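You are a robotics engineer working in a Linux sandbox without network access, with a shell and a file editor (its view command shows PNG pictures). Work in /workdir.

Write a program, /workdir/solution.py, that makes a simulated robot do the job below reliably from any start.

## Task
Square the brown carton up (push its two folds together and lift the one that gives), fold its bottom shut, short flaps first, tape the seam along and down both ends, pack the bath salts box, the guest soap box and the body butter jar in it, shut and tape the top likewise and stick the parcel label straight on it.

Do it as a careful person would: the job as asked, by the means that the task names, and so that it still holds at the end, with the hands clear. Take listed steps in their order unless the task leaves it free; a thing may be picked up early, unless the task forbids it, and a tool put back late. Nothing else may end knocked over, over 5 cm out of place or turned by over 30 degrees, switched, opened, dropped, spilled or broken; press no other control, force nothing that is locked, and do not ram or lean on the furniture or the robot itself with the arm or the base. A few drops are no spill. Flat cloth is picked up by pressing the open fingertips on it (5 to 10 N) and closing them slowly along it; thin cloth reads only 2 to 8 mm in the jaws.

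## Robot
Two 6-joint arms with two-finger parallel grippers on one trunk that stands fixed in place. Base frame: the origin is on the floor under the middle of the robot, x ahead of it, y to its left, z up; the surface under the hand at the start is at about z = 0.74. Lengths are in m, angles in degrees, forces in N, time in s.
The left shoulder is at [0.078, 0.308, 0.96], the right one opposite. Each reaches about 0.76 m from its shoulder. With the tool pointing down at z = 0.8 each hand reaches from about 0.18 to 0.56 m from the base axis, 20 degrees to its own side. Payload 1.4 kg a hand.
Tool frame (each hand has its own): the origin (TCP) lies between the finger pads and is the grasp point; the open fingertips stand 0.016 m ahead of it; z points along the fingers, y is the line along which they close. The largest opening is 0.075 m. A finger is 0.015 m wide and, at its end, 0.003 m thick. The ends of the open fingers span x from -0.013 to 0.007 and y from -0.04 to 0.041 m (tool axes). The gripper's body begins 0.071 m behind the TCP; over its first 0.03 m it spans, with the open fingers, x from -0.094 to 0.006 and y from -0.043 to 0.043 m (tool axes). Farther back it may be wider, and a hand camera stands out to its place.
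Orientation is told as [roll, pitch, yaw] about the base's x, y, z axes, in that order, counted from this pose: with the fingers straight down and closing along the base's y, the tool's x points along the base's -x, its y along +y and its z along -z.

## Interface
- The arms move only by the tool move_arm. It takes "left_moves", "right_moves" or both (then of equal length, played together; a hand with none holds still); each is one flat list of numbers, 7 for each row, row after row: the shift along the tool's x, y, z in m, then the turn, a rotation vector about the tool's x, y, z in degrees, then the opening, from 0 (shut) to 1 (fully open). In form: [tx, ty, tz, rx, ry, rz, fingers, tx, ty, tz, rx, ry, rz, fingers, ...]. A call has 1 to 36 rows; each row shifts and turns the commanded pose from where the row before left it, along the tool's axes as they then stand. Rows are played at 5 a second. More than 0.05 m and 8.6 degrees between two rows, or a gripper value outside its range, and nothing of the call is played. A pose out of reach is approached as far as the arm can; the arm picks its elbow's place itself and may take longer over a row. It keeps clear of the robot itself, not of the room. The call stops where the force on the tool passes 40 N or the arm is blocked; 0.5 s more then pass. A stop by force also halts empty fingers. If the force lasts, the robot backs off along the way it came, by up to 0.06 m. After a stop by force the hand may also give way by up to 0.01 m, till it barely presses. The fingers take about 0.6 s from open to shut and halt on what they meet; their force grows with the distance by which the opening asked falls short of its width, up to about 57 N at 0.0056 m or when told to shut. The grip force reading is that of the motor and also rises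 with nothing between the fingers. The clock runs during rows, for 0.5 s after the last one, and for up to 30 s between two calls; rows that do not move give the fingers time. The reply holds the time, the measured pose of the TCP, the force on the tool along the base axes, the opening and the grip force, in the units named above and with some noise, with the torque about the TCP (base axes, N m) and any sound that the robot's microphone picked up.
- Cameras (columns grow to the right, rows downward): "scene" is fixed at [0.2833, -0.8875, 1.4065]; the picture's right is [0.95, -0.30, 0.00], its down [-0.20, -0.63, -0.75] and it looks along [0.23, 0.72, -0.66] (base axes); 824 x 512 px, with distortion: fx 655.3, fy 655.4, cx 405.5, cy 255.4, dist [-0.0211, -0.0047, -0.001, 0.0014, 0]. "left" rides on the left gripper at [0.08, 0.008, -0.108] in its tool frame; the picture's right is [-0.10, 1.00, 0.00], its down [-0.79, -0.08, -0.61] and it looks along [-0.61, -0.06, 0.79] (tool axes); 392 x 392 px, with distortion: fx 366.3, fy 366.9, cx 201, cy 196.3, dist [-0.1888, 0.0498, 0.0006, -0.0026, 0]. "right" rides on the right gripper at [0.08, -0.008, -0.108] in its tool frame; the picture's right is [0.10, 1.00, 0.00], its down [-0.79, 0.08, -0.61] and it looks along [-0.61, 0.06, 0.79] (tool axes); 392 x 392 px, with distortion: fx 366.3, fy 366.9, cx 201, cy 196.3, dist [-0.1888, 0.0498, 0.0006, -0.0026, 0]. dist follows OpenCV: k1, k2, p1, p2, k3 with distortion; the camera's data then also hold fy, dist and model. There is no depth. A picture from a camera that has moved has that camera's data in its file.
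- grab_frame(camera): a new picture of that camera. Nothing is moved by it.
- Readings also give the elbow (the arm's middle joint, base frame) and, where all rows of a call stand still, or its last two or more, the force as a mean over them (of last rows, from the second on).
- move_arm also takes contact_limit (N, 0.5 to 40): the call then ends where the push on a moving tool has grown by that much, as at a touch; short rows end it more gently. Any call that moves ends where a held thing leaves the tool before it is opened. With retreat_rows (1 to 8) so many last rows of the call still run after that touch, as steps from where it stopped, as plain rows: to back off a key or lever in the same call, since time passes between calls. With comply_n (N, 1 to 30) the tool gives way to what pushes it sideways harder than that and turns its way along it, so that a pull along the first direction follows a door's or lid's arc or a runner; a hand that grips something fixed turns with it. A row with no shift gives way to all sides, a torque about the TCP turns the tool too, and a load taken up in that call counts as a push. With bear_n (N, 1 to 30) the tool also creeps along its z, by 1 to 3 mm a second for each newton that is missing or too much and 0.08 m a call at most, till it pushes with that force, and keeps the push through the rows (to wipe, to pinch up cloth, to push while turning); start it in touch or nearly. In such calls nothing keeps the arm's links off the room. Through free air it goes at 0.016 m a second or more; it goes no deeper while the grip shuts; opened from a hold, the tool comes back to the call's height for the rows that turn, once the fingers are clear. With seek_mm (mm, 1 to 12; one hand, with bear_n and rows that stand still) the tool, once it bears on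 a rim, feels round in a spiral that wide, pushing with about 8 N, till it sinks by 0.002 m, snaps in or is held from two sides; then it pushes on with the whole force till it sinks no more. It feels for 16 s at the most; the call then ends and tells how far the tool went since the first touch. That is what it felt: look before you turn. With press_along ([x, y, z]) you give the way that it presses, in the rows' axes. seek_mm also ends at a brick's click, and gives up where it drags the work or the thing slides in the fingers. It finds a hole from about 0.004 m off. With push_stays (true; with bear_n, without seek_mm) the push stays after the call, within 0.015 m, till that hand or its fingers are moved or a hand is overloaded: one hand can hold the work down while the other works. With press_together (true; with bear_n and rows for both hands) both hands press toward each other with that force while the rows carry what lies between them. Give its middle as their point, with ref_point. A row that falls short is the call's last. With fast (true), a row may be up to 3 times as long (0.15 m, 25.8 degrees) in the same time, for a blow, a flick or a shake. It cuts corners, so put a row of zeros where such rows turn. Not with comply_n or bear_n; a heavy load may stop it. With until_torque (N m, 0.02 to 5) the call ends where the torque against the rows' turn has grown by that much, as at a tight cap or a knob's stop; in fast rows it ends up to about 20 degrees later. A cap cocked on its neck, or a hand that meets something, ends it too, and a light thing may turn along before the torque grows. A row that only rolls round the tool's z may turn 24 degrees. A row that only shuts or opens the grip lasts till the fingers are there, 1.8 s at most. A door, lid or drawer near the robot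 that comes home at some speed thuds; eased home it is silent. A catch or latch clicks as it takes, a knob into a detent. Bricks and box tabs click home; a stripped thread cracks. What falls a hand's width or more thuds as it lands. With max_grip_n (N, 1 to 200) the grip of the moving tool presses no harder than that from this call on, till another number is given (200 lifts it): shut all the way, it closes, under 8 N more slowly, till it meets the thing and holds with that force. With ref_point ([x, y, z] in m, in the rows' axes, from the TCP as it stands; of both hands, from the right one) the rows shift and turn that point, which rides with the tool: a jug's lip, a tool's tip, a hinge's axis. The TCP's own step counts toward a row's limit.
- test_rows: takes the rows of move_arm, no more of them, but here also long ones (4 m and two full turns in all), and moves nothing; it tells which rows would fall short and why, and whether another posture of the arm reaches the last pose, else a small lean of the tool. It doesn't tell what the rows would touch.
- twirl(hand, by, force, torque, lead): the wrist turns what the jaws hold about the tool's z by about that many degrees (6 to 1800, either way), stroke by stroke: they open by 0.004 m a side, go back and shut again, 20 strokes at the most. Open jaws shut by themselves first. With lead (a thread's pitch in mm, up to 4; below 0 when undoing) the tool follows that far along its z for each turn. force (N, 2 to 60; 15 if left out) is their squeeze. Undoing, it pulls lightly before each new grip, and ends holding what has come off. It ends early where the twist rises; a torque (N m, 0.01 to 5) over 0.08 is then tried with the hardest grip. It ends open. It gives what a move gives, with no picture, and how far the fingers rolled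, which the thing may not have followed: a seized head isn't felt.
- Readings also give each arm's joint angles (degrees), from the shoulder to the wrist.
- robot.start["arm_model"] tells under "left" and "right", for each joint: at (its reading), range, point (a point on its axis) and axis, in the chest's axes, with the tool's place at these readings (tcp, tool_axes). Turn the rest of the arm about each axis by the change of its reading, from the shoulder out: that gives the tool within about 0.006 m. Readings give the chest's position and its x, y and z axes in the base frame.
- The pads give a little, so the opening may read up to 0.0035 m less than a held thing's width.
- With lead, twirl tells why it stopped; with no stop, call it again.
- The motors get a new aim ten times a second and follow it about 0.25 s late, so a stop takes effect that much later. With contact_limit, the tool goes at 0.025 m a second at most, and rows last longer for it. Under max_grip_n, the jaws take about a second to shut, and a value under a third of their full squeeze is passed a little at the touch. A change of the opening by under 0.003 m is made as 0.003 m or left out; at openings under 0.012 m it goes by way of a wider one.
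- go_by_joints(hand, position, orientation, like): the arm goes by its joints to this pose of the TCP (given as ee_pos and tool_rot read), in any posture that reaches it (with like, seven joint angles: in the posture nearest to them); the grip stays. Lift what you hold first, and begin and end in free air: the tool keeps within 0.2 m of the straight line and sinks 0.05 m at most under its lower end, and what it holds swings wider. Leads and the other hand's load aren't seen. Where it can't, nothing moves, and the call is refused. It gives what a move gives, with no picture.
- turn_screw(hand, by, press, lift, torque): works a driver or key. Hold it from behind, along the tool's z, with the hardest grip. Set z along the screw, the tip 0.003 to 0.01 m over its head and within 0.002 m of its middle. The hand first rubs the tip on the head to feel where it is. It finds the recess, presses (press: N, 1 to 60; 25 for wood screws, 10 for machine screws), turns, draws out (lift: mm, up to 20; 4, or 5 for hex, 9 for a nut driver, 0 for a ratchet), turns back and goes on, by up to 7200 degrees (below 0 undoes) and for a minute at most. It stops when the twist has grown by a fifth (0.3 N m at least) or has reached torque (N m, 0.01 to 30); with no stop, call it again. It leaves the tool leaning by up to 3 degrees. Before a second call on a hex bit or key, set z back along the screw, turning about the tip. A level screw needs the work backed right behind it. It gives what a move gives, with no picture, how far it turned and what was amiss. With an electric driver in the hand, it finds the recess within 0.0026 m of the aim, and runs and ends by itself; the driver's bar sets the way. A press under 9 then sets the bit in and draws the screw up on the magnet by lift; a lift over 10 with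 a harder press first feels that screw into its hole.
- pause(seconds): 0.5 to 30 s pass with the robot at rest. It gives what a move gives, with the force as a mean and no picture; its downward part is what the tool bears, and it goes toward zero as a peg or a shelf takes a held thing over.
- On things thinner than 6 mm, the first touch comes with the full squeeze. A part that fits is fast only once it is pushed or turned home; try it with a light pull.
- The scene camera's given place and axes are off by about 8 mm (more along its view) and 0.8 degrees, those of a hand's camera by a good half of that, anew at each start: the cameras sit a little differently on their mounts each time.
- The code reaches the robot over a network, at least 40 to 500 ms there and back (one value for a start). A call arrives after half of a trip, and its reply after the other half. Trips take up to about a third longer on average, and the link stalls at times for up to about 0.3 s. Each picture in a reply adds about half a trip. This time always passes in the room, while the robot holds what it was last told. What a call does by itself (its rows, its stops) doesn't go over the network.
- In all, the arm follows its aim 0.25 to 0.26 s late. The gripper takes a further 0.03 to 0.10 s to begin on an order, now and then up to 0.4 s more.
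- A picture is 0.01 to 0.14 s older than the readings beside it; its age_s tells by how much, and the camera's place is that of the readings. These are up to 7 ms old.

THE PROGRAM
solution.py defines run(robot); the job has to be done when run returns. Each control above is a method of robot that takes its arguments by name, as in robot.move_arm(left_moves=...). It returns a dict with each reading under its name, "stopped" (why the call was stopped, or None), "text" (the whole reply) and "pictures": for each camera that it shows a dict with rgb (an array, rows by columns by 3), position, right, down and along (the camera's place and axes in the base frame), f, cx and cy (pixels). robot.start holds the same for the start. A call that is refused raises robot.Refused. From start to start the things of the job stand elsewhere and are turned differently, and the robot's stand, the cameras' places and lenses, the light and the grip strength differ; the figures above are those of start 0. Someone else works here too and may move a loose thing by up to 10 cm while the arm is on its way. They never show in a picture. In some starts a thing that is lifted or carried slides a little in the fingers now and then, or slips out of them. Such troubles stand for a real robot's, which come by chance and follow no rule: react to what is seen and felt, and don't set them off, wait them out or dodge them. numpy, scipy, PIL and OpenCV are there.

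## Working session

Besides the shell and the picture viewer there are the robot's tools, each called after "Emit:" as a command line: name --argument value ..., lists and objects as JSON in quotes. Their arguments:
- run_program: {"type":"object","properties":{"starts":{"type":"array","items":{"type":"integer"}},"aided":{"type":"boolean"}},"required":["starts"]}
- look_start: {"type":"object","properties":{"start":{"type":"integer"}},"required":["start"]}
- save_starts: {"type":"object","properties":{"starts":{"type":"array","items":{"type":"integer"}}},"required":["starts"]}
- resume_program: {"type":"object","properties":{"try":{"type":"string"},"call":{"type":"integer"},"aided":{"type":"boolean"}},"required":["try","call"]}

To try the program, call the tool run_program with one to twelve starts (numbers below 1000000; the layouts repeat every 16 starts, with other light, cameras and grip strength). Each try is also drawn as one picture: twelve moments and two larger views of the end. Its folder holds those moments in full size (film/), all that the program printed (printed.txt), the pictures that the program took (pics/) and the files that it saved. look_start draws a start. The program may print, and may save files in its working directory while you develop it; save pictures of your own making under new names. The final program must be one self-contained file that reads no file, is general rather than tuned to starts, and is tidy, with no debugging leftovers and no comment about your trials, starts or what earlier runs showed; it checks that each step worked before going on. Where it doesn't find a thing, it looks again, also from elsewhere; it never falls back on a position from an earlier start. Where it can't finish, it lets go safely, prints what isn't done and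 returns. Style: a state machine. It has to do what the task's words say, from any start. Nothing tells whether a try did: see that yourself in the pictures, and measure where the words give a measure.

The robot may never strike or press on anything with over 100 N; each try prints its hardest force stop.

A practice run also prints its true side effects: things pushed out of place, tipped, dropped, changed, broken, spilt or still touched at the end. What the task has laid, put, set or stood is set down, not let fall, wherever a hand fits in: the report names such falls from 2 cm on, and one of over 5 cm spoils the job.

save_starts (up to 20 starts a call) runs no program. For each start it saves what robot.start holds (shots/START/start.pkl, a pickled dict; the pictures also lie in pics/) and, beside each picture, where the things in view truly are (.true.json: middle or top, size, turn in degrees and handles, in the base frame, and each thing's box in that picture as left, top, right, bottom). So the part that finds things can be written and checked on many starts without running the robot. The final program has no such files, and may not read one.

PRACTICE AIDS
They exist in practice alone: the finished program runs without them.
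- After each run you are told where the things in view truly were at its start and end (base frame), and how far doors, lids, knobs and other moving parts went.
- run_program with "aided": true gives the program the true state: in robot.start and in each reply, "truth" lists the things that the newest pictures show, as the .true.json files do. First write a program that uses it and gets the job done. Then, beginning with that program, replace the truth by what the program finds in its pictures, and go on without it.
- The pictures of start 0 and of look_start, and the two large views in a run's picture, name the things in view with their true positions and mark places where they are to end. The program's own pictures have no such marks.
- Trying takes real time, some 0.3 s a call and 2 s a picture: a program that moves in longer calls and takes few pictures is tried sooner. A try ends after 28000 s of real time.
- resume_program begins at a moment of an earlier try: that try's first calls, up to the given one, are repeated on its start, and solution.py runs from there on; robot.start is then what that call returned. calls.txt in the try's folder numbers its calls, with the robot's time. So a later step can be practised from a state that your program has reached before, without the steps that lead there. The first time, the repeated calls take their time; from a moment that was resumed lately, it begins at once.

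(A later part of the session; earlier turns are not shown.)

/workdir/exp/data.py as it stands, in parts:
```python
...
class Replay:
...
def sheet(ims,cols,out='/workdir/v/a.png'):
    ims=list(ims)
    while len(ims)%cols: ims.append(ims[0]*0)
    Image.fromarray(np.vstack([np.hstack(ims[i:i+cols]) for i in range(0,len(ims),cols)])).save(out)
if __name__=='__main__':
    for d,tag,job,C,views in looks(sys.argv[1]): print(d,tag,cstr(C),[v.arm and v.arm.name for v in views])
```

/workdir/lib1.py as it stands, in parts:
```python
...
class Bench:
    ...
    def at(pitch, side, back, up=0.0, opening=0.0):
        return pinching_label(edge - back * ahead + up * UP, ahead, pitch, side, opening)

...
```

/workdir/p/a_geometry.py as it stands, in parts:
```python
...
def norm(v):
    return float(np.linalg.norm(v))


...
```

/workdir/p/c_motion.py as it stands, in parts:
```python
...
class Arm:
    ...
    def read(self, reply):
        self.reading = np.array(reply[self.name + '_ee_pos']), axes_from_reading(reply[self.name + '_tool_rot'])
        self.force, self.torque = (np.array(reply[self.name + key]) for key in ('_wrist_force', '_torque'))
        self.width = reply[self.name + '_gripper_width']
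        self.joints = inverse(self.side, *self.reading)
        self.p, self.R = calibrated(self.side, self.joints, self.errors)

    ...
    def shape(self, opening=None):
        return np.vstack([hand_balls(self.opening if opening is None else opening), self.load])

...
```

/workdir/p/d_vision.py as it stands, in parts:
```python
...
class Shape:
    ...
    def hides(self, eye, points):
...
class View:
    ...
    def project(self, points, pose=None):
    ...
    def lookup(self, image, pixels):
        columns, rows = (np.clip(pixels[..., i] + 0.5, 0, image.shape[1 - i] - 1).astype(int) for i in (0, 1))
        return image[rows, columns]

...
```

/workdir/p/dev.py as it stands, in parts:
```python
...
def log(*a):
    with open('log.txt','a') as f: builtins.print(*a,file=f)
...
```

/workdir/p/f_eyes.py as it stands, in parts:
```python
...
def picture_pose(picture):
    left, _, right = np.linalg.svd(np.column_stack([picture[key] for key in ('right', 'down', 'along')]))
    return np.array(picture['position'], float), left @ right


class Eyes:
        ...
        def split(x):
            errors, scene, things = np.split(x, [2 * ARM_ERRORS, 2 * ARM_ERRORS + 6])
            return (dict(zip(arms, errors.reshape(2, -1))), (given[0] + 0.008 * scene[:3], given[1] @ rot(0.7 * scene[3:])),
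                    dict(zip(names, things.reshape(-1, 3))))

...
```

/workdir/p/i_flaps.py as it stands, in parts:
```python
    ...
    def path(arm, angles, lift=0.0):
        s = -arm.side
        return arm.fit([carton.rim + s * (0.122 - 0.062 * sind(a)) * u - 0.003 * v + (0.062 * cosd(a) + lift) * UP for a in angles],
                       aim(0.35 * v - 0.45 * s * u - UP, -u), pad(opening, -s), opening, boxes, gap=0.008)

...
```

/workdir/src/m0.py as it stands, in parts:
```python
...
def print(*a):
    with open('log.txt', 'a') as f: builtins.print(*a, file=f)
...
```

Emit:
run_program --starts '[9,3]' --aided true

```text
start 9: the program ran to its end; ended at 2255 s after 1058 calls; force stops 0; side effects: none; picture: runs/100_start9/film.png
truly, at the start (base frame, m): brown carton middle [0.407, -0.266, 0.742], turned -83.0 degrees; bath salts box middle [0.49, 0.0, 0.763], turned -90.0 degrees; brown carton inside top [0.363, -0.272, 0.828], turned -83.0 degrees; guest soap box middle [0.395, 0.042, 0.759], turned -90.0 degrees; body butter jar middle [0.395, -0.055, 0.764], turned -90.0 degrees; parcel label middle [0.618, 0.006, 0.815], turned -109.0 degrees; brown carton left bottom flap middle [0.314, -0.243, 0.749], turned to 0.0 degrees (shut 90.0, open 0.0); brown carton front bottom flap middle [0.314, -0.278, 0.742], turned to 0.0 degrees (shut 90.0, open 0.0); brown carton left wall middle [0.403, -0.232, 0.749], turned to 2.0 degrees (shut 90.0, open 0.0); brown carton back bottom flap middle [0.335, -0.447, 0.752], turned to 0.0 degrees (shut 90.0, open 0.0); brown carton left top flap middle [0.492, -0.221, 0.749], turned to 0.0 degrees (shut 90.0, open 0.0); brown carton front top flap middle [0.5, -0.255, 0.742],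 turned to 0.0 degrees (shut 90.0, open 0.0); brown carton back wall middle [0.428, -0.435, 0.752], turned to 178.0 degrees (shut 90.0, open 0.0); brown carton right bottom flap middle [0.343, -0.481, 0.745], turned to -0.0 degrees (shut 90.0, open 0.0); brown carton back top flap middle [0.521, -0.423, 0.752], turned to 0.0 degrees (shut 90.0, open 0.0); toiletries tray middle [0.44, 0.0, 0.745], turned -90.0 degrees
truly, at the end (base frame, m): brown carton middle [0.547, -0.293, 0.792], turned -87.0 degrees; parcel label middle [0.618, 0.006, 0.815], turned -109.0 degrees; brown carton back top flap middle [0.417, -0.3, 0.843], turned to 90.3 degrees (shut 90.0, open 0.0); brown carton left top flap middle [0.455, -0.219, 0.839], turned to 90.0 degrees (shut 90.0, open 0.0); brown carton front top flap middle [0.504, -0.295, 0.843], turned to 89.9 degrees (shut 90.0, open 0.0); brown carton right top flap middle [0.465, -0.376, 0.839], turned to 90.0 degrees (shut 90.0, open 0.0); brown carton back wall middle [0.373, -0.302, 0.792], turned to 89.9 degrees (shut 90.0, open 0.0); brown carton left wall middle [0.453, -0.176, 0.792], turned to 90.1 degrees (shut 90.0, open 0.0); brown carton right wall middle [0.467, -0.419, 0.792], turned to 90.1 degrees (shut 90.0, open 0.0); brown carton back bottom flap middle [0.417, -0.3, 0.742], turned to 90.0 degrees (shut 90.0, open 0.0); toiletries tray middle [0.44, 0.0, 0.745], turned -90.0 degrees; label feeder middle [0.642, -0.003, 0.777], turned -109.0 degrees
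truly, parts that move: brown carton left bottom flap turns from 90 (shut) to 0 (open) degrees: 0 at the start, 0 to 101.9 on the way, 89.7 at the end; brown carton front bottom flap turns from 90 (shut) to 0 (open) degrees: 0 at the start, -2.4 to 90.3 on the way, 90 at the end; brown carton left wall turns from 90 (shut) to 0 (open) degrees: 2 at the start, 2 to 135 on the way, 90.1 at the end; brown carton back bottom flap turns from 90 (shut) to 0 (open) degrees: 0 at the start, -7.9 to 90.3 on the way, 90 at the end; brown carton left top flap turns from 90 (shut) to 0 (open) degrees: 0 at the start, 0 to 110.9 on the way, 90 at the end; brown carton front top flap turns from 90 (shut) to 0 (open) degrees: 0 at the start, -4 to 90.3 on the way, 89.9 at the end; brown carton back wall turns from 90 (shut) to 0 (open) degrees: 178 at the start, 45 to 178 on the way, 89.9 at the end; brown carton right bottom flap turns from 90 (shut) to 0 (open) degrees: -0 at the start, -2.2 to 113 on the way, 89.7 at the end

start 3: the program ran to its end; ended at 656 s after 293 calls; force stops 0; side effects: none; picture: runs/100_start3/film.png
truly, at the start (base frame, m): brown carton middle [0.46, -0.155, 0.742], turned -90.0 degrees; bath salts box middle [0.473, 0.073, 0.763], turned -156.0 degrees; brown carton inside top [0.415, -0.155, 0.828], turned -90.0 degrees; guest soap box middle [0.473, 0.177, 0.759], turned -156.0 degrees; body butter jar middle [0.384, 0.138, 0.764], turned -156.0 degrees; parcel label middle [0.634, 0.07, 0.815], turned -90.0 degrees; brown carton front bottom flap middle [0.366, -0.155, 0.742], turned to 0.0 degrees (shut 90.0, open 0.0); brown carton left bottom flap middle [0.37, -0.12, 0.749], turned to 0.0 degrees (shut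 90.0, open 0.0); brown carton left wall middle [0.46, -0.12, 0.749], turned to 2.0 degrees (shut 90.0, open 0.0); brown carton back bottom flap middle [0.366, -0.325, 0.752], turned to 0.0 degrees (shut 90.0, open 0.0); brown carton back wall middle [0.46, -0.325, 0.752], turned to 178.0 degrees (shut 90.0, open 0.0); brown carton left top flap middle [0.55, -0.12, 0.749], turned to 0.0 degrees (shut 90.0, open 0.0); brown carton front top flap middle [0.554, -0.155, 0.742], turned to 0.0 degrees (shut 90.0, open 0.0); brown carton back top flap middle [0.554, -0.325, 0.752], turned to 0.0 degrees (shut 90.0, open 0.0); toiletries tray middle [0.453, 0.119, 0.745], turned -156.0 degrees; carton leaflet middle [0.77, -0.24, 0.873], turned -90.0 degrees
truly, at the end (base frame, m): brown carton middle [0.415, -0.194, 0.876], turned -49.0 degrees; bath salts box middle [0.473, 0.073, 0.763], turned -156.0 degrees; brown carton inside top [0.48, -0.137, 0.921], turned -49.0 degrees; guest soap box middle [0.473, 0.177, 0.759], turned -156.0 degrees; body butter jar middle [0.384, 0.138, 0.764], turned -156.0 degrees; parcel label middle [0.634, 0.07, 0.815], turned -90.0 degrees; brown carton front bottom flap middle [0.415, -0.194, 0.97], turned to 0.6 degrees (shut 90.0, open 0.0); brown carton left bottom flap middle [0.42, -0.081, 0.966], turned to 0.0 degrees (shut 90.0, open 0.0); brown carton right bottom flap middle [0.578, -0.266, 0.966], turned to -0.0 degrees (shut 90.0, open 0.0); brown carton back bottom flap middle [0.582, -0.153, 0.97], turned to 1.0 degrees (shut 90.0, open 0.0); brown carton left wall middle [0.42, -0.081, 0.876], turned to 62.2 degrees (shut 90.0, open 0.0); brown carton right wall middle [0.578, -0.266, 0.876], turned to 62.2 degrees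 (shut 90.0, open 0.0); brown carton back wall middle [0.583, -0.153, 0.876], turned to 117.8 degrees (shut 90.0, open 0.0); brown carton front top flap middle [0.415, -0.194, 0.783], turned to 1.1 degrees (shut 90.0, open 0.0); brown carton left top flap middle [0.42, -0.081, 0.787], turned to 0.0 degrees (shut 90.0, open 0.0); toiletries tray middle [0.453, 0.119, 0.745], turned -156.0 degrees
truly, parts that move: brown carton front bottom flap turns from 90 (shut) to 0 (open) degrees: 0 at the start, 0 to 0.6 on the way, 0.6 at the end; brown carton left bottom flap turns from 90 (shut) to 0 (open) degrees: 0 at the start, 0 to 0 on the way, 0 at the end; brown carton left wall turns from 90 (shut) to 0 (open) degrees: 2 at the start, 2 to 135 on the way, 62.2 at the end; brown carton back bottom flap turns from 90 (shut) to 0 (open) degrees: 0 at the start, -12.9 to 14.7 on the way, 1 at the end; brown carton back wall turns from 90 (shut) to 0 (open) degrees: 178 at the start, 45 to 178 on the way, 117.8 at the end; brown carton left top flap turns from 90 (shut) to 0 (open) degrees: 0 at the start, 0 to 0 on the way, 0 at the end; brown carton front top flap turns from 90 (shut) to 0 (open) degrees: 0 at the start, 0 to 8.9 on the way, 1.1 at the end; brown carton back top flap turns from 90 (shut) to 0 (open) degrees: 0 at the start, 0 to 1.4 on the way, 0.6 at the end
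judge: the carton was not found
judge: the carton was not found
judge: the carton was not found
judge: the carton was not found
judge: the carton was not found
```

```bash
cd /workdir; cat > hl.sh <<'E'
#!/bin/bash
# hl.sh RUNGLOB [grep-pattern] : the logs without the moves
for d in runs/$1; do echo "--- $d"; grep -v -E '^#|^   roller' $d/log.txt | grep -E "${2:-.}" | sed -E 's/ t=[0-9]+//; s/ tilt0//; s/(\.[0-9]{3})[0-9]+/\1/g' | awk '/^==/{printf "%s%s:", (NR>1?"\n":""), $2" "$3; next} {printf " %s;", $0} END{print ""}' | cut -c1-${W:-330}; done
E
chmod +x hl.sh; ./hl.sh "100*"
```

```text
--- runs/100_start3
survey 0: RES gun(-14,-7,-1) salts(-3,-12,-1) soap(-10,1,-1) jar(3,-8,0) label(0,-15,-1) tray(-1,-11,-3) leaflet@(669,-254,0) [-0.004 -0.002 -0.786];
square 85: CONFIRM lie(458,-163,-92,2)(1,-1,4,-3) 65 67 0.57 miss(4,0,-1,0); gap 0.004; gap 0.008;
judge 104: CARTON lie(452,-212,-90,87)(11,3,-5,1) 314 0.67 miss(-6,-3,0,1);
stand 110: grasp [  0.02 -12.     1.  ] (42,35,28,22,30,40,48,58,65,72,72,75,78) 64; CONFIRM lie(459,-212,-90,87)(1,3,-2,9) 91 53 0.72 miss(2,-3,0,1);
judge 126: DOUBT legs(539,-177,-89,84)(27,-9,77,0) 157 0.41; CARTON legs(581,-184,-92,84)(-2,0,5,-2) 303 0.55 miss(1,-4,-2,0)(-3,0,4,-2);
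shift 132: CONFIRM legs(581,-182,-90,84)(0,-1,8,-1) 222 180 0.58 miss(1,-3,0,1)(-1,-1,7,-1); gap -0.005;
judge 149: DOUBT legs(544,-196,-74,72)(1,2,5,-5) 321 0.56; CARTON legs(544,-196,-74,72)(1,2,5,-5) 321 0.56 miss(1,-5,-2,5)(0,2,4,-5);
shift 155: CONFIRM legs(544,-196,-72,70)(2,9,4,-6) 122 124 0.5 miss(1,-5,0,3)(2,9,3,-6); gap -0.004;
judge 172: CARTON legs(517,-189,-65,66)(0,-2,1,-1) 563 0.68 miss(2,-4,0,0)(-1,-2,0,-1);
shift 178: CONFIRM legs(513,-183,-65,65)(0,-2,3,-3) 131 86 0.55 miss(-2,2,0,-1)(0,-2,2,-3); gap -0.005;
judge 196: DOUBT legs(507,-255,-114,64)(0,12,-13,5) -15 0.33; CARTON legs(507,-224,-50,87)(24,8,-1,-12) 298 0.47 miss(14,-41,0,24)(23,8,-2,-12); DOUBT legs(507,-252,-113,63)(8,14,-14,3) 20 0.35; CARTON legs(507,-223,-50,88)(20,8,1,-12) 308 0.47 miss(14,-40,0,25)(20,8,0,-12); DOUBT legs(506,-256,-114,64)(-9,7,-12,2) 30 0.36; CART
recover 215:
judge 215: DOUBT legs(539,-124,-79,67)(74,-10,8,-12) -20 0.34; CARTON legs(508,-222,-50,88)(18,10,-1,-12) 291 0.45 miss(16,-39,0,26)(18,10,-2,-12); DOUBT legs(565,-207,-89,66)(-11,20,13,16) -35 0.31; CARTON legs(506,-219,-50,87)(18,11,-1,-11) 350 0.5 miss(13,-37,0,24)(18,11,-2,-11); DOUBT legs(566,-207,-89,66)(-13,20,12,24) -19 
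recover 235:
judge 235: DOUBT legs(504,-253,-113,63)(75,7,-13,0) 33 0.34; CARTON legs(506,-221,-50,88)(21,11,-1,-7) 375 0.49 miss(14,-39,0,26)(20,11,-2,-7); DOUBT legs(539,-295,-114,63)(-3,2,-1,-2) 104 0.38; CARTON legs(504,-216,-51,85)(12,18,3,-7) 387 0.52 miss(12,-33,-1,23)(11,18,2,-7); DOUBT legs(503,-253,-116,66)(-6,53,-15,3) 48 0.38; CA
recover 254:
judge 254: DOUBT legs(521,-271,-112,62)(6,2,-6,-2) 72 0.38; CARTON legs(503,-216,-51,87)(23,19,1,-2) 382 0.53 miss(10,-34,-1,25)(22,19,0,-2); DOUBT legs(537,-295,-115,64)(1,2,-3,-3) 39 0.36; CARTON legs(505,-216,-51,86)(16,15,1,-7) 287 0.45 miss(13,-33,-1,23)(15,15,0,-7); DOUBT legs(567,-206,-90,69)(-9,20,16,9) -6 0.32; CARTON l
recover 273:
judge 273: DOUBT legs(504,-252,-114,64)(68,16,1,5) 66 0.39; CARTON legs(507,-216,-50,87)(18,16,5,-6) 268 0.45 miss(14,-34,0,25)(18,16,4,-6); DOUBT legs(522,-277,-114,64)(2,4,-3,-5) 0 0.37; CARTON legs(505,-218,-51,87)(19,10,1,3) 347 0.49 miss(13,-36,-1,25)(18,10,0,3); DOUBT legs(560,-197,-89,69)(-3,0,7,-2) -24 0.29; CARTON legs(
recover 292: HALT;
--- runs/100_start9
survey 0: RES gun(-20,-6,-1) salts(-6,-7,-1) soap(-6,-5,-2) jar(-7,-5,0) label(-7,-9,-1) tray(-10,-4,0) leaflet@(694,-359,-15) [-0.006  0.002 -1.167 ];
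square 80: CONFIRM lie(396,-272,-84,2)(0,2,0,0) 149 148 0.72 miss(1,-1,0,0); gap 0.000; gap 0.003;
judge 99: CARTON lie(408,-315,-82,86)(1,1,1,1) 328 0.72 miss(0,2,0,-1);
stand 105: grasp [ 0.02 24.   -1.  ] (15,12,15,22,30,40,48,58,65,72,80,82,85) 36; CONFIRM lie(402,-319,-81,87)(1,2,0,3) 73 39 0.71 miss(-6,-3,1,0);
judge 122: DOUBT legs(517,-263,-76,78)(3,-3,-13,-5) 122 0.43; CARTON legs(545,-262,-89,90)(2,-2,-1,0) 339 0.66 miss(0,0,0,1)(2,0,-2,0);
shift 127: CONFIRM legs(548,-262,-89,88)(-3,-2,8,-1) 188 148 0.64 miss(3,0,0,-1)(-3,0,7,-1); gap 0.001;
judge 144: CARTON legs(483,-261,-92,89)(0,-2,3,1) 525 0.67 miss(2,1,1,0)(0,0,2,1);
shift 150: CONFIRM legs(484,-261,-92,89)(-3,-1,5,-1) 160 168 0.66 miss(4,0,0,1)(-3,0,4,-1); gap 7.264e-05;
judge 168: CARTON legs(454,-262,-89,86)(0,-1,1,-2) 465 0.7 miss(3,0,1,0)(0,0,0,-2);
short_flaps 174: CONFIRM legs(453,-262,-90,86)(1,-1,-1,-2) 149 152 0.61 miss(2,0,1,1)(1,0,-2,-2);
judge 185: CARTON legs(455,-263,-91,88)(0,66,-2,57) 595 0.73 miss(1,-1,1,0)(1,2,-1,0);
far_flap 191: lean 20; CONFIRM legs(455,-263,-90,89)(1,64,0,59) 303 290 0.77 miss(1,-1,1,0)(2,0,2,2); slant 15;
judge 221: CARTON legs(478,-268,-89,89)(-1,89,43,86) 510 0.66 miss(1,0,0,1)(1,0,-1,1);
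shift 227: CONFIRM legs(480,-267,-89,88)(-3,89,44,86) 189 185 0.69 miss(3,1,0,0)(-1,0,-1,1); gap 0.000;
judge 244: CARTON legs(457,-258,-91,88)(0,90,43,85) 520 0.66 miss(3,0,1,0)(1,1,-1,0);
near_flap 250: slant 15; CONFIRM legs(456,-259,-92,89)(-1,89,45,86) 214 196 0.79 miss(1,0,0,1)(1,1,1,1);
judge 270: CARTON legs(454,-257,-91,91)(47,88,40,89) 497 0.76 miss(2,0,0,1)(3,2,0,2);
tape 276: SEE gun (-1,3,-1) [0.79 1.  ] miss(0,3,-1); CONFIRM gun (3,0,0) [0.78 1.  ] miss(4,3,-1); gunwidth 0.021;
tape 294: SEE gun (1,5,-1) [0.9 1. ] miss(2,1,0); CONFIRM gun (-2,-2,0) [0.69 0.89] miss(1,-1,-1); gunwidth 0.021; fork 0.000;
judge 336: CARTON legs(456,-253,-90,92)(90,90,90,90) 237 0.64 miss(1,0,0,1)(0,0,0,0); TAPED True False False;
tape 343: SEE gun (5,0,1) [0.94 1.  ] miss(1,-2,1); CONFIRM gun (-1,1,-1) [0.78 0.89] miss(0,-1,0); gunwidth 0.021; fork -0.001;
judge 385: DOUBT legs(460,-249,-88,92)(90,90,90,90) 364 0.57; CARTON legs(460,-249,-88,92)(90,90,90,90) 364 0.57 miss(2,1,0,1)(0,0,0,0); TAPED True False True;
spin 392: CONFIRM legs(460,-251,-88,90)(90,90,90,90) 86 94 0.54 miss(3,-1,0,0)(0,0,0,0);
judge 405: DOUBT legs(447,-305,-15,90)(90,90,90,90) 293 0.56; CARTON legs(447,-305,-15,90)(90,90,90,90) 293 0.56 miss(3,0,1,-1)(0,0,0,0); TAPED False True False;
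spin 411: CONFIRM legs(449,-304,-15,90)(77,87,89,94) 108 101 0.56 miss(4,1,1,-1)(-12,-3,-2,4);
judge 424: DOUBT legs(476,-311,-97,91)(90,90,90,90) 152 0.6; CARTON legs(476,-311,-97,91)(90,90,90,90) 152 0.6 miss(4,-1,-1,1)(0,0,0,0); TAPED False True False;
tape 429: SEE gun (6,8,-1) [0.9 1. ] miss(0,1,-1); CONFIRM gun (0,-1,0) [0.79 0.89] miss(0,0,-1); gunwidth 0.021; fork -0.001;
judge 470: CARTON legs(473,-310,-96,92)(90,90,90,90) 370 0.67 miss(2,1,0,1)(0,0,0,0); TAPED True True True;
turn_over 476: CONFIRM legs(473,-310,-96,91)(90,90,90,90) 107 107 0.58 miss(3,0,0,0)(0,0,0,0); gap -0.003;
judge 496: CARTON up(426,-285,-89,90)(1,0,1,-1) 554 0.78 miss(1,-1,0,1)(0,0,-1,-1);
pack 502: SEE jar (0,-1,1) [0.85 0.83] miss(0,-1,0); rooms jar (-4,1,7,6,-1,-7,-13,-18,-26,-14,-2,8,7,-6,-17) (-5,5,-89) direct 14; CONFIRM jar (0,0,-4) [0.82 0.69] miss(0,-1,0); width 0.048;
judge 524: CARTON up(422,-284,-87,90)(0,-1,1,-1) 586 0.79 miss(1,0,0,1)(0,-1,-1,-1); IN salts(-273,75,23)t0 soap(-321,-17,19)t0 jar(45,-34,27)t0;
pack 530: SEE soap (-1,0,0) [0.98 0.97] miss(-1,1,0); rooms soap (-4,1,7,6,-1,-7,-13,-18,-26,-14,-2,8,7,-5,-17) (-5,5,-87) direct 9; CONFIRM soap (0,2,0) [0.75 0.86] miss(-1,3,0); width 0.049;
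judge 552: CARTON up(421,-284,-87,90)(1,-1,2,0) 604 0.78 miss(1,0,0,1)(1,-1,0,0); IN salts(-273,77,23)t0 soap(-45,-36,22)t0 jar(45,-34,27)t0;
pack 558: SEE salts (-1,0,0) [0.83 0.82] miss(-1,0,0); rooms salts (-47,-43,-37,-30,-22,-13,-5,3,9,2,-14,-28,-41,-54,-65) (14,-14,-86) direct 13; CONFIRM salts (0,-1,4) [0.35 0.3 ] miss(-1,-1,4); width 0.053;
judge 581: CARTON up(420,-285,-87,90)(1,0,0,0) 565 0.73 miss(0,-1,0,1)(1,0,-1,0); IN salts(-2,43,26)t0 soap(-45,-36,22)t0 jar(45,-34,27)t0;
shift 587: CONFIRM up(421,-284,-87,90)(1,0,-1,0) 155 138 0.7 miss(1,0,0,1)(0,0,-2,0); gap -0.002;
judge 604: CARTON up(454,-261,-92,89)(1,-1,1,0) 464 0.69 miss(3,1,1,0)(1,-1,-1,0); IN salts(-1,42,26)t0 soap(-45,-37,22)t0 jar(45,-34,27)t0;
short_flaps 610: CONFIRM up(454,-261,-93,90)(0,0,3,0) 126 109 0.67 miss(2,1,0,1)(-1,0,2,0);
judge 621: CARTON up(452,-261,-92,89)(0,66,0,59) 457 0.7 miss(1,1,1,0)(0,3,-1,1);
far_flap 627: lean 20; CONFIRM up(454,-263,-92,89)(2,63,3,60) 276 232 0.74 miss(2,-1,1,0)(1,0,1,2); slant 15;
judge 657: CARTON up(472,-266,-91,90)(-2,88,43,87) 608 0.78 miss(2,0,0,0)(0,1,-1,1);
near_flap 663: slant 15; CONFIRM up(473,-266,-92,92)(-3,72,46,89) 274 236 0.73 miss(3,0,0,2)(-2,-15,2,3);
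judge 683: CARTON up(474,-267,-90,90)(46,89,42,88) 399 0.77 miss(1,0,0,1)(2,2,-2,1);
tape 689: SEE gun (-1,4,1) [0.95 1.  ] miss(2,-1,1); CONFIRM gun (-2,1,-2) [0.78 0.84] miss(-1,0,-1); gunwidth 0.021; fork -0.003;
judge 732: CARTON up(474,-266,-91,91)(90,90,90,90) 205 0.61 miss(1,1,-1,2)(0,0,0,0); TAPED True False True;
spin 738: CONFIRM up(475,-267,-90,90)(73,92,77,85) 87 96 0.54 miss(3,-1,0,1)(-18,2,-14,-5);
judge 751: DOUBT up(460,-308,-13,90)(90,90,90,90) 186 0.6; CARTON up(460,-308,-13,90)(90,90,90,90) 186 0.6 miss(2,1,0,0)(0,0,0,0); TAPED False True False;
spin 757: CONFIRM up(461,-308,-13,90)(90,90,90,90) 77 70 0.51 miss(4,1,0,0)(0,0,0,0);
judge 770: CARTON up(448,-308,-89,91)(90,90,90,90) 254 0.74 miss(1,1,0,1)(0,0,0,0); TAPED False True False;
tape 776: SEE gun (-2,4,-1) [0.9 1. ] miss(0,2,0); CONFIRM gun (0,-2,0) [0.7  0.89] miss(0,0,-1); gunwidth 0.021; fork -0.001;
judge 817: CARTON up(449,-308,-89,91)(90,90,90,90) 297 0.74 miss(1,1,0,1)(0,0,0,0); TAPED True True False;
tape 823: SEE gun (-2,5,-1) [0.9 1. ] miss(1,1,-1); CONFIRM gun (0,-2,0) [0.69 0.89] miss(1,-1,-1); gunwidth 0.021; fork -0.001;
judge 864: CARTON up(448,-307,-88,91)(90,90,90,90) 286 0.69 miss(1,1,0,1)(0,0,0,0); TAPED True True False;
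tape 870: SEE gun (4,4,0) [0.88 1.  ] miss(1,1,-1); CONFIRM gun (0,-2,0) [0.73 0.89] miss(1,-1,-1); gunwidth 0.021; fork -0.002;
judge 911: CARTON up(448,-306,-88,91)(90,90,90,90) 342 0.85 miss(1,1,0,1)(0,0,0,0); TAPED True True False;
tape 917: SEE gun (-2,6,0) [0.91 1.  ] miss(1,1,0); CONFIRM gun (1,-7,0) [0.42 0.89] miss(1,-6,0); gunwidth 0.021; fork -0.001;
judge 958: CARTON up(449,-305,-88,91)(90,90,90,90) 315 0.81 miss(2,1,0,1)(0,0,0,0); TAPED True True False;
tape 964: SEE gun (1,7,0) [0.87 1.  ] miss(2,2,0); CONFIRM gun (0,-7,0) [0.63 0.89] miss(2,-5,0); gunwidth 0.021; fork -0.002;
judge 1005: CARTON up(449,-306,-88,90)(90,90,90,90) 414 0.75 miss(2,0,0,1)(0,0,0,0); TAPED True True False;
tape 1011: SEE gun (-3,1,0) [0.94 1.  ] miss(1,1,0); CONFIRM gun (0,-1,-1) [0.79 0.89] miss(1,0,-1); gunwidth 0.021; fork -0.002;
judge 1052: CARTON up(449,-304,-88,91)(90,90,90,90) 308 0.8 miss(2,1,0,1)(0,0,0,0); TAPED True True False;
```

```bash
cd /workdir && cat > pc.py <<'E'
#!/usr/bin/env python3
"""pc.py cols size RUN n[:cam][@x,y,z,half] ... : pictures at or before the calls n (Spy numbers)"""
import sys; sys.path.insert(0,'/workdir/exp')
from data import *
from PIL import ImageDraw
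cols,S=int(sys.argv[1]),int(sys.argv[2]); ims=[]; at=None
for a in sys.argv[3:]:
    if 'start' in a: R=Replay(glob.glob('/workdir/runs/'+a)[0]); continue
    if a[0]=='@': at=eval(a[1:]) if a[1:] else None; continue
    n,_,cam=a.partition(':'); cam={'':'scene','l':'left','r':'right'}[cam]
    k=max(k for k,(f,o) in R.file.items() if k<=int(n) and cam in o['pictures']); f,o=R.file[k]; im=Image.open(f).convert('RGB')
    if at and cam=='scene':
        p=o['pictures'][cam]; v=View(dict(p,rgb=np.array(im)),*picture_pose(p)); c=v.project(np.array(at[:3])); r=at[3]*p['f']/norm(np.array(at[:3])-v.eye)
        im=im.crop((int(c[0]-r),int(c[1]-.8*r),int(c[0]+r),int(c[1]+.8*r)))
    im=im.resize((S,int(.8*S)),Image.BICUBIC); D=ImageDraw.Draw(im); D.rectangle((0,0,30,11),fill='black'); D.text((2,0),str(k),fill='yellow'); ims.append(np.array(im))
sheet(ims,cols)
E
python3 -W ignore pc.py 4 320 100_start9 @.46,-.34,.87,.17 343 392 476 738 823 870 964 1058; awk '/^== tape 776/{f=1} /^== judge 817/{f=0} f' runs/100_start9/log.txt | grep -v '^#' | grep roller; awk '/^== stand/{f=1} /^== shift 155/{f=0} f' runs/100_start3/log.txt | grep '^#' | cut -c1-130
```

```text
   roller (130,-4,-46) true(134,2,-47) lean 45 pitch 2 age 0 aside 0.003
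   roller (131,-2,-34) true(136,3,-36) lean 44 pitch 2 age 0 aside 0.004
   roller (131,2,-4) true(136,7,-7) lean 43 pitch 3 age 0 aside 0.003
   roller (89,-10,40) true(91,-8,39) lean 46 pitch -0 age 0 aside 0.010
   roller (82,-2,21) true(83,-1,20) lean 36 pitch -0 age 0 aside 0.011
   roller (74,-1,14) true(77,1,12) lean 29 pitch 0 age 0 aside 0.012
   roller (29,0,12) true(30,0,13) lean 25 pitch 0 age 0 aside 0.012
   roller (-14,-2,12) true(-12,-1,12) lean 22 pitch -0 age 0 aside 0.013
   roller (-48,-1,11) true(-47,0,12) lean 22 pitch -0 age 0 aside 0.014
#111 R(305,-232,933)e(-4,-1,-4)f(2,3,1)w50 lie(457,-209,-90,86)(0,0,0,0) t-0 z828 
#113 R(309,-231,938)e(-1,0,0)f(1,1,1)w50 lie(457,-209,-90,86)(0,0,0,0) t-0 z828 
#117 R(339,-248,910)e(-3,-7,2)f(-1,1,2)w50 lie(457,-209,-90,86)(0,0,0,0) t-0 z828 
#118 R(345,-245,914)e(3,-4,6)f(-3,-1,3)w18 lie(459,-208,-90,86)(1,0,-2,0) t-0 z828 
#119 R(357,-237,942)e(2,-1,3)f(0,-2,-1)w9 lie(455,-204,-91,85)(1,0,-9,0) t6 z834 
#120 R(369,-233,972)e(0,-1,4)f(0,-2,-2)w3 up(462,-204,-91,64)(-13,0,0,0) t12 z847 
#121 R(380,-230,990)e(-3,-3,-3)f(-1,0,-4)w3 up(461,-197,-90,73)(-4,0,0,0) t18 z863 
#122 R(397,-225,1015)e(1,-2,4)f(-3,-2,-3)w3 up(460,-194,-91,81)(0,0,0,0) t27 z882 
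#123 R(413,-218,1031)e(4,1,6)f(-3,-3,-2)w3 up(456,-185,-91,81)(1,0,0,0) t35 z890 
#124 R(506,-204,1036)e(19,1,14)f(-3,-4,4)w3 legs(482,-172,-93,85)(1,0,0,0) t64 z895 
#125 R(520,-206,987)e(6,-1,8)f(-6,-3,5)w30 legs(486,-173,-93,85)(1,0,0,0) t65 z895 
#126 R(524,-205,1048)e(4,1,-4)f(2,0,-2)w42 legs(514,-175,-93,85)(1,0,1,0) t73 z896 
#127 R(351,-256,1131)e(-2,1,-2)f(2,2,4)w74 legs(580,-179,-91,83)(1,0,1,0) t90 z876 
#128 L(446,44,1152)e(-1,2,-1)f(-8,-1,-3)w75 legs(580,-179,-91,83)(1,0,1,0) t90 z876 
#133 L(587,-18,995)e(-6,3,3)f(-1,1,1)w0 legs(580,-179,-91,83)(1,0,1,0) t90 z876 
#134 R(582,-350,990)e(2,-3,-2)f(-8,5,-2)w0 legs(580,-179,-91,83)(1,0,1,0) t90 z876 
#136 L(596,-22,993)e(3,-1,2)f(-14,4,-3)w0 R(578,-347,987)e(-1,0,-5)f(10,-6,1)w0 legs(580,-179,-91,83)(1,0,1,0) t90 z876 
#141 L(593,-40,891)e(0,1,0)f(-6,2,2)w0 R(577,-328,892)e(-3,-1,1)f(0,0,2)w0 legs(580,-179,-91,83)(1,0,1,0) t90 z876 
#143 L(597,-41,891)e(4,0,0)f(-5,1,1)w0 R(583,-329,893)e(3,-1,1)f(-10,5,0)w0 legs(580,-179,-91,83)(1,0,1,0) t90 z876 
#144 L(591,-59,891)e(2,2,-4)f(-12,6,1)w0 R(582,-306,893)e(3,-3,-3)f(-2,0,-3)w0 legs(555,-185,-78,71)(1,0,1,0) t90 z876 
#145 L(552,-63,888)e(7,-1,-7)f(11,-3,-1)w0 R(544,-302,896)e(5,0,0)f(7,-2,-1)w0 legs(547,-187,-74,67)(1,0,1,0) t90 z876 
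#146 L(505,-63,887)e(5,-1,-7)f(11,-3,-2)w0 R(500,-298,896)e(4,3,0)f(9,-4,-2)w0 legs(544,-189,-73,66)(1,0,1,0) t90 z876 
#147 L(458,-62,889)e(2,-1,-5)f(10,-4,0)w0 R(459,-297,897)e(4,3,1)f(-1,1,-1)w0 legs(543,-191,-72,67)(1,0,1,0) t90 z876 
#148 L(458,-44,886)e(2,-4,-4)f(9,-3,-1)w0 R(458,-319,892)e(2,4,1)f(8,-4,1)w0 legs(543,-191,-72,67)(1,0,1,0) t90 z876 
#149 L(463,-8,997)e(7,-3,-3)f(0,-1,1)w0 R(457,-362,999)e(1,-2,-3)f(6,-4,2)w0 legs(543,-191,-72,67)(1,0,1,0) t90 z876 
#150 R(404,-325,1099)e(-1,-1,-4)f(1,-5,2)w75 legs(543,-191,-72,67)(1,0,1,0) t90 z876 
#151 L(463,-9,1112)e(0,2,-7)f(-1,-1,-3)w75 legs(543,-191,-72,67)(1,0,1,0) t90 z876 
```

View /workdir/v/a.png

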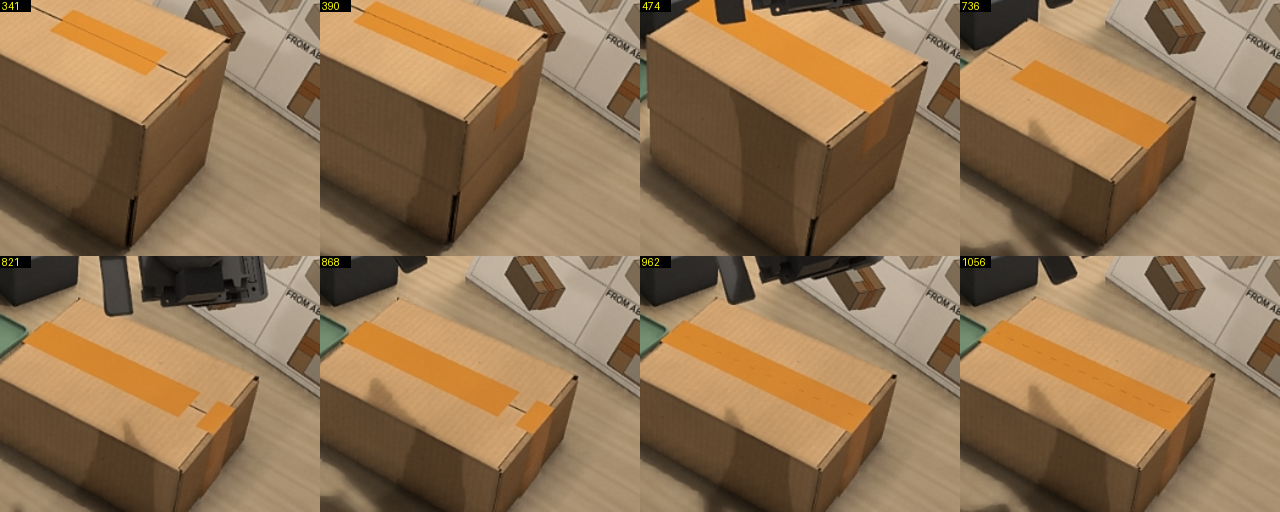

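```bash
cd /workdir && grep -E '^   roller|^== tape' runs/100_start9/log.txt | sed -E 's/ lean.*//; s/   roller //; s/ true.*//' | awk '/^==/{printf "\n%s ",$3; next}{printf "%s",$0}'; echo; cat >> exp/data.py <<'E'
def judged(pattern,states=None):
    """(run, state, job, views) at each mark that follows a judge"""
    for d in sorted(glob.glob('/workdir/runs/'+pattern)):
        R=Replay(d); ms=sorted(glob.glob(d+'/mark_*-*.pkl'))
        for a,m in zip(ms,ms[1:]):
            name=m.split('-')[-1][:-4]; n=int(m.split('mark_')[-1][:4])
            if a.endswith('judge.pkl') and (not states or name in states):
                job=R.job(m); yield os.path.basename(d),n,name,job,R.views(job,[k for k in sorted(R.file) if k<=n][-3:])
E
python3 - <<'E'
s=open('/workdir/exp/data.py').read(); i=s.index("if __name__"); j=s.index('def judged'); open('/workdir/exp/data.py','w').write(s[:i]+s[j:])
E
cat > exp/tc.py <<'E'
from data import *
for d,n,name,job,views in judged(sys.argv[1]):
    C=job.bench.carton
    if not C.shut: continue
    S=np.array([(.125,0,-z) for z in np.arange(.055,0,-.01)]+[(u,0,.003) for u in np.arange(.118,-.12,-.016)]); out=[]
    for v in views[:int(sys.argv[2])]:
        def tint(a):
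            P=C.rim+(S+[0,a,0])@C.axes.T; px=v.project(P); rgb=v.lookup(cv2.GaussianBlur(v.rgb,(0,0),1),px)+4
            return np.where((v.lookup(v.free,px)>0)&~C.shape().hides(v.eye,P),np.log(rgb[:,0]/rgb[:,2]),np.nan)
        g=np.fmax(tint(.012)-tint(.038),tint(-.012)-tint(-.038)); print(n,' '.join('  -' if np.isnan(x) else '%3d'%(100*x) for x in g))
E
python3 -W ignore exp/tc.py "100_start9" 1
```

```text
276 
294 (129,-1,-56)(130,-1,-33)(123,-2,8)(93,-9,35)(85,0,23)(77,1,17)(35,0,12)(-10,-2,12)(-43,-2,12)
343 (131,-3,-57)(132,-1,-36)(129,-2,-2)(93,-11,36)(89,1,19)(78,4,15)(32,-2,14)(-12,-1,14)(-46,1,14)
429 (130,-4,-61)(131,-2,-37)(130,0,-4)(94,-11,32)(87,1,17)(80,5,15)(33,-1,13)(-11,0,12)(-45,-1,12)
689 (130,-5,-48)(130,-1,-35)(130,1,-2)(104,-7,28)(83,-6,22)(78,1,14)(33,-1,12)(-10,-1,11)(-44,0,11)
776 (130,-4,-46)(131,-2,-34)(131,2,-4)(89,-10,40)(82,-2,21)(74,-1,14)(29,0,12)(-14,-2,12)(-48,-1,11)
823 (130,-2,-47)(130,0,-36)(130,3,-3)(91,-9,39)(84,0,20)(77,0,13)(33,-1,13)(-14,-5,12)(-50,-1,11)
870 (131,-4,-49)(131,-1,-38)(131,2,-4)(90,-12,38)(84,-1,19)(75,1,14)(32,0,13)(-14,-1,12)(-47,-1,12)
917 (132,-3,-48)(132,-2,-36)(132,4,-5)(90,-11,39)(84,-2,19)(77,1,14)(33,-1,13)(-13,-2,12)(-46,-1,13)
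964 (131,-5,-47)(131,-1,-36)(131,2,-2)(90,-11,40)(85,-1,21)(78,0,13)(30,-1,12)(-11,-1,12)(-46,0,11)
1011 (131,-6,-49)(131,-1,-36)(131,-1,-5)(88,-11,36)(83,1,19)(75,1,14)(29,-1,13)(-16,-2,13)(-48,-2,12)
343   0   0   0  10  35  27  -2   0  46  82  83  83  84  84  84  85  11   0   0   0   0
392  35  37  36  34  35  62  82  81  80  81  82  84  84  83  84  84  85  64   0   0   0
411   -   -   -   -   -  29  44   0   0   0  78  81  82  82  83  82  82  83  82  81  82
429   0   0   0   0   -   -   -  -2  -3  -1  81  80  80  81  80  82  79   -   -   -   -
476  26  26  25  26  25  56  78  76  78  78  80  79  81  82  82  80  81   -   -  63  85
738  29  28  28  29  29  41  80  78  79  80  81  81  83  84  84  84  84  43   0   0   0
757   -   -   -   -   -   1   1   0   0   0  69  82  81  81  81  82  81  81  79  80  80
776  18  14   4   0   1   4  -1   0   0   0  79  79  80  80  81  83  83  83  84  83  85
823  18  18  14  16  16  34  75   4  14  77  78  79  80  80  82  83  83  83  83  83  84
870  15  18  17  16  16  33  77   4  18  77  78  80  79  80  82  83  83  82  84  83  85
917  19  19  16  16  17  36  77  75  76  78  78  80  80  81  82  82  83  84  84  84  85
964  16  18  18  17  17  31  75  75  76  77  78  79  79  81  81  82  83  84  84  83  85
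1011  11  14  14  15  16  28  71  75  75  77  78  80  80  81  81  83  84  84  84  84  85
```

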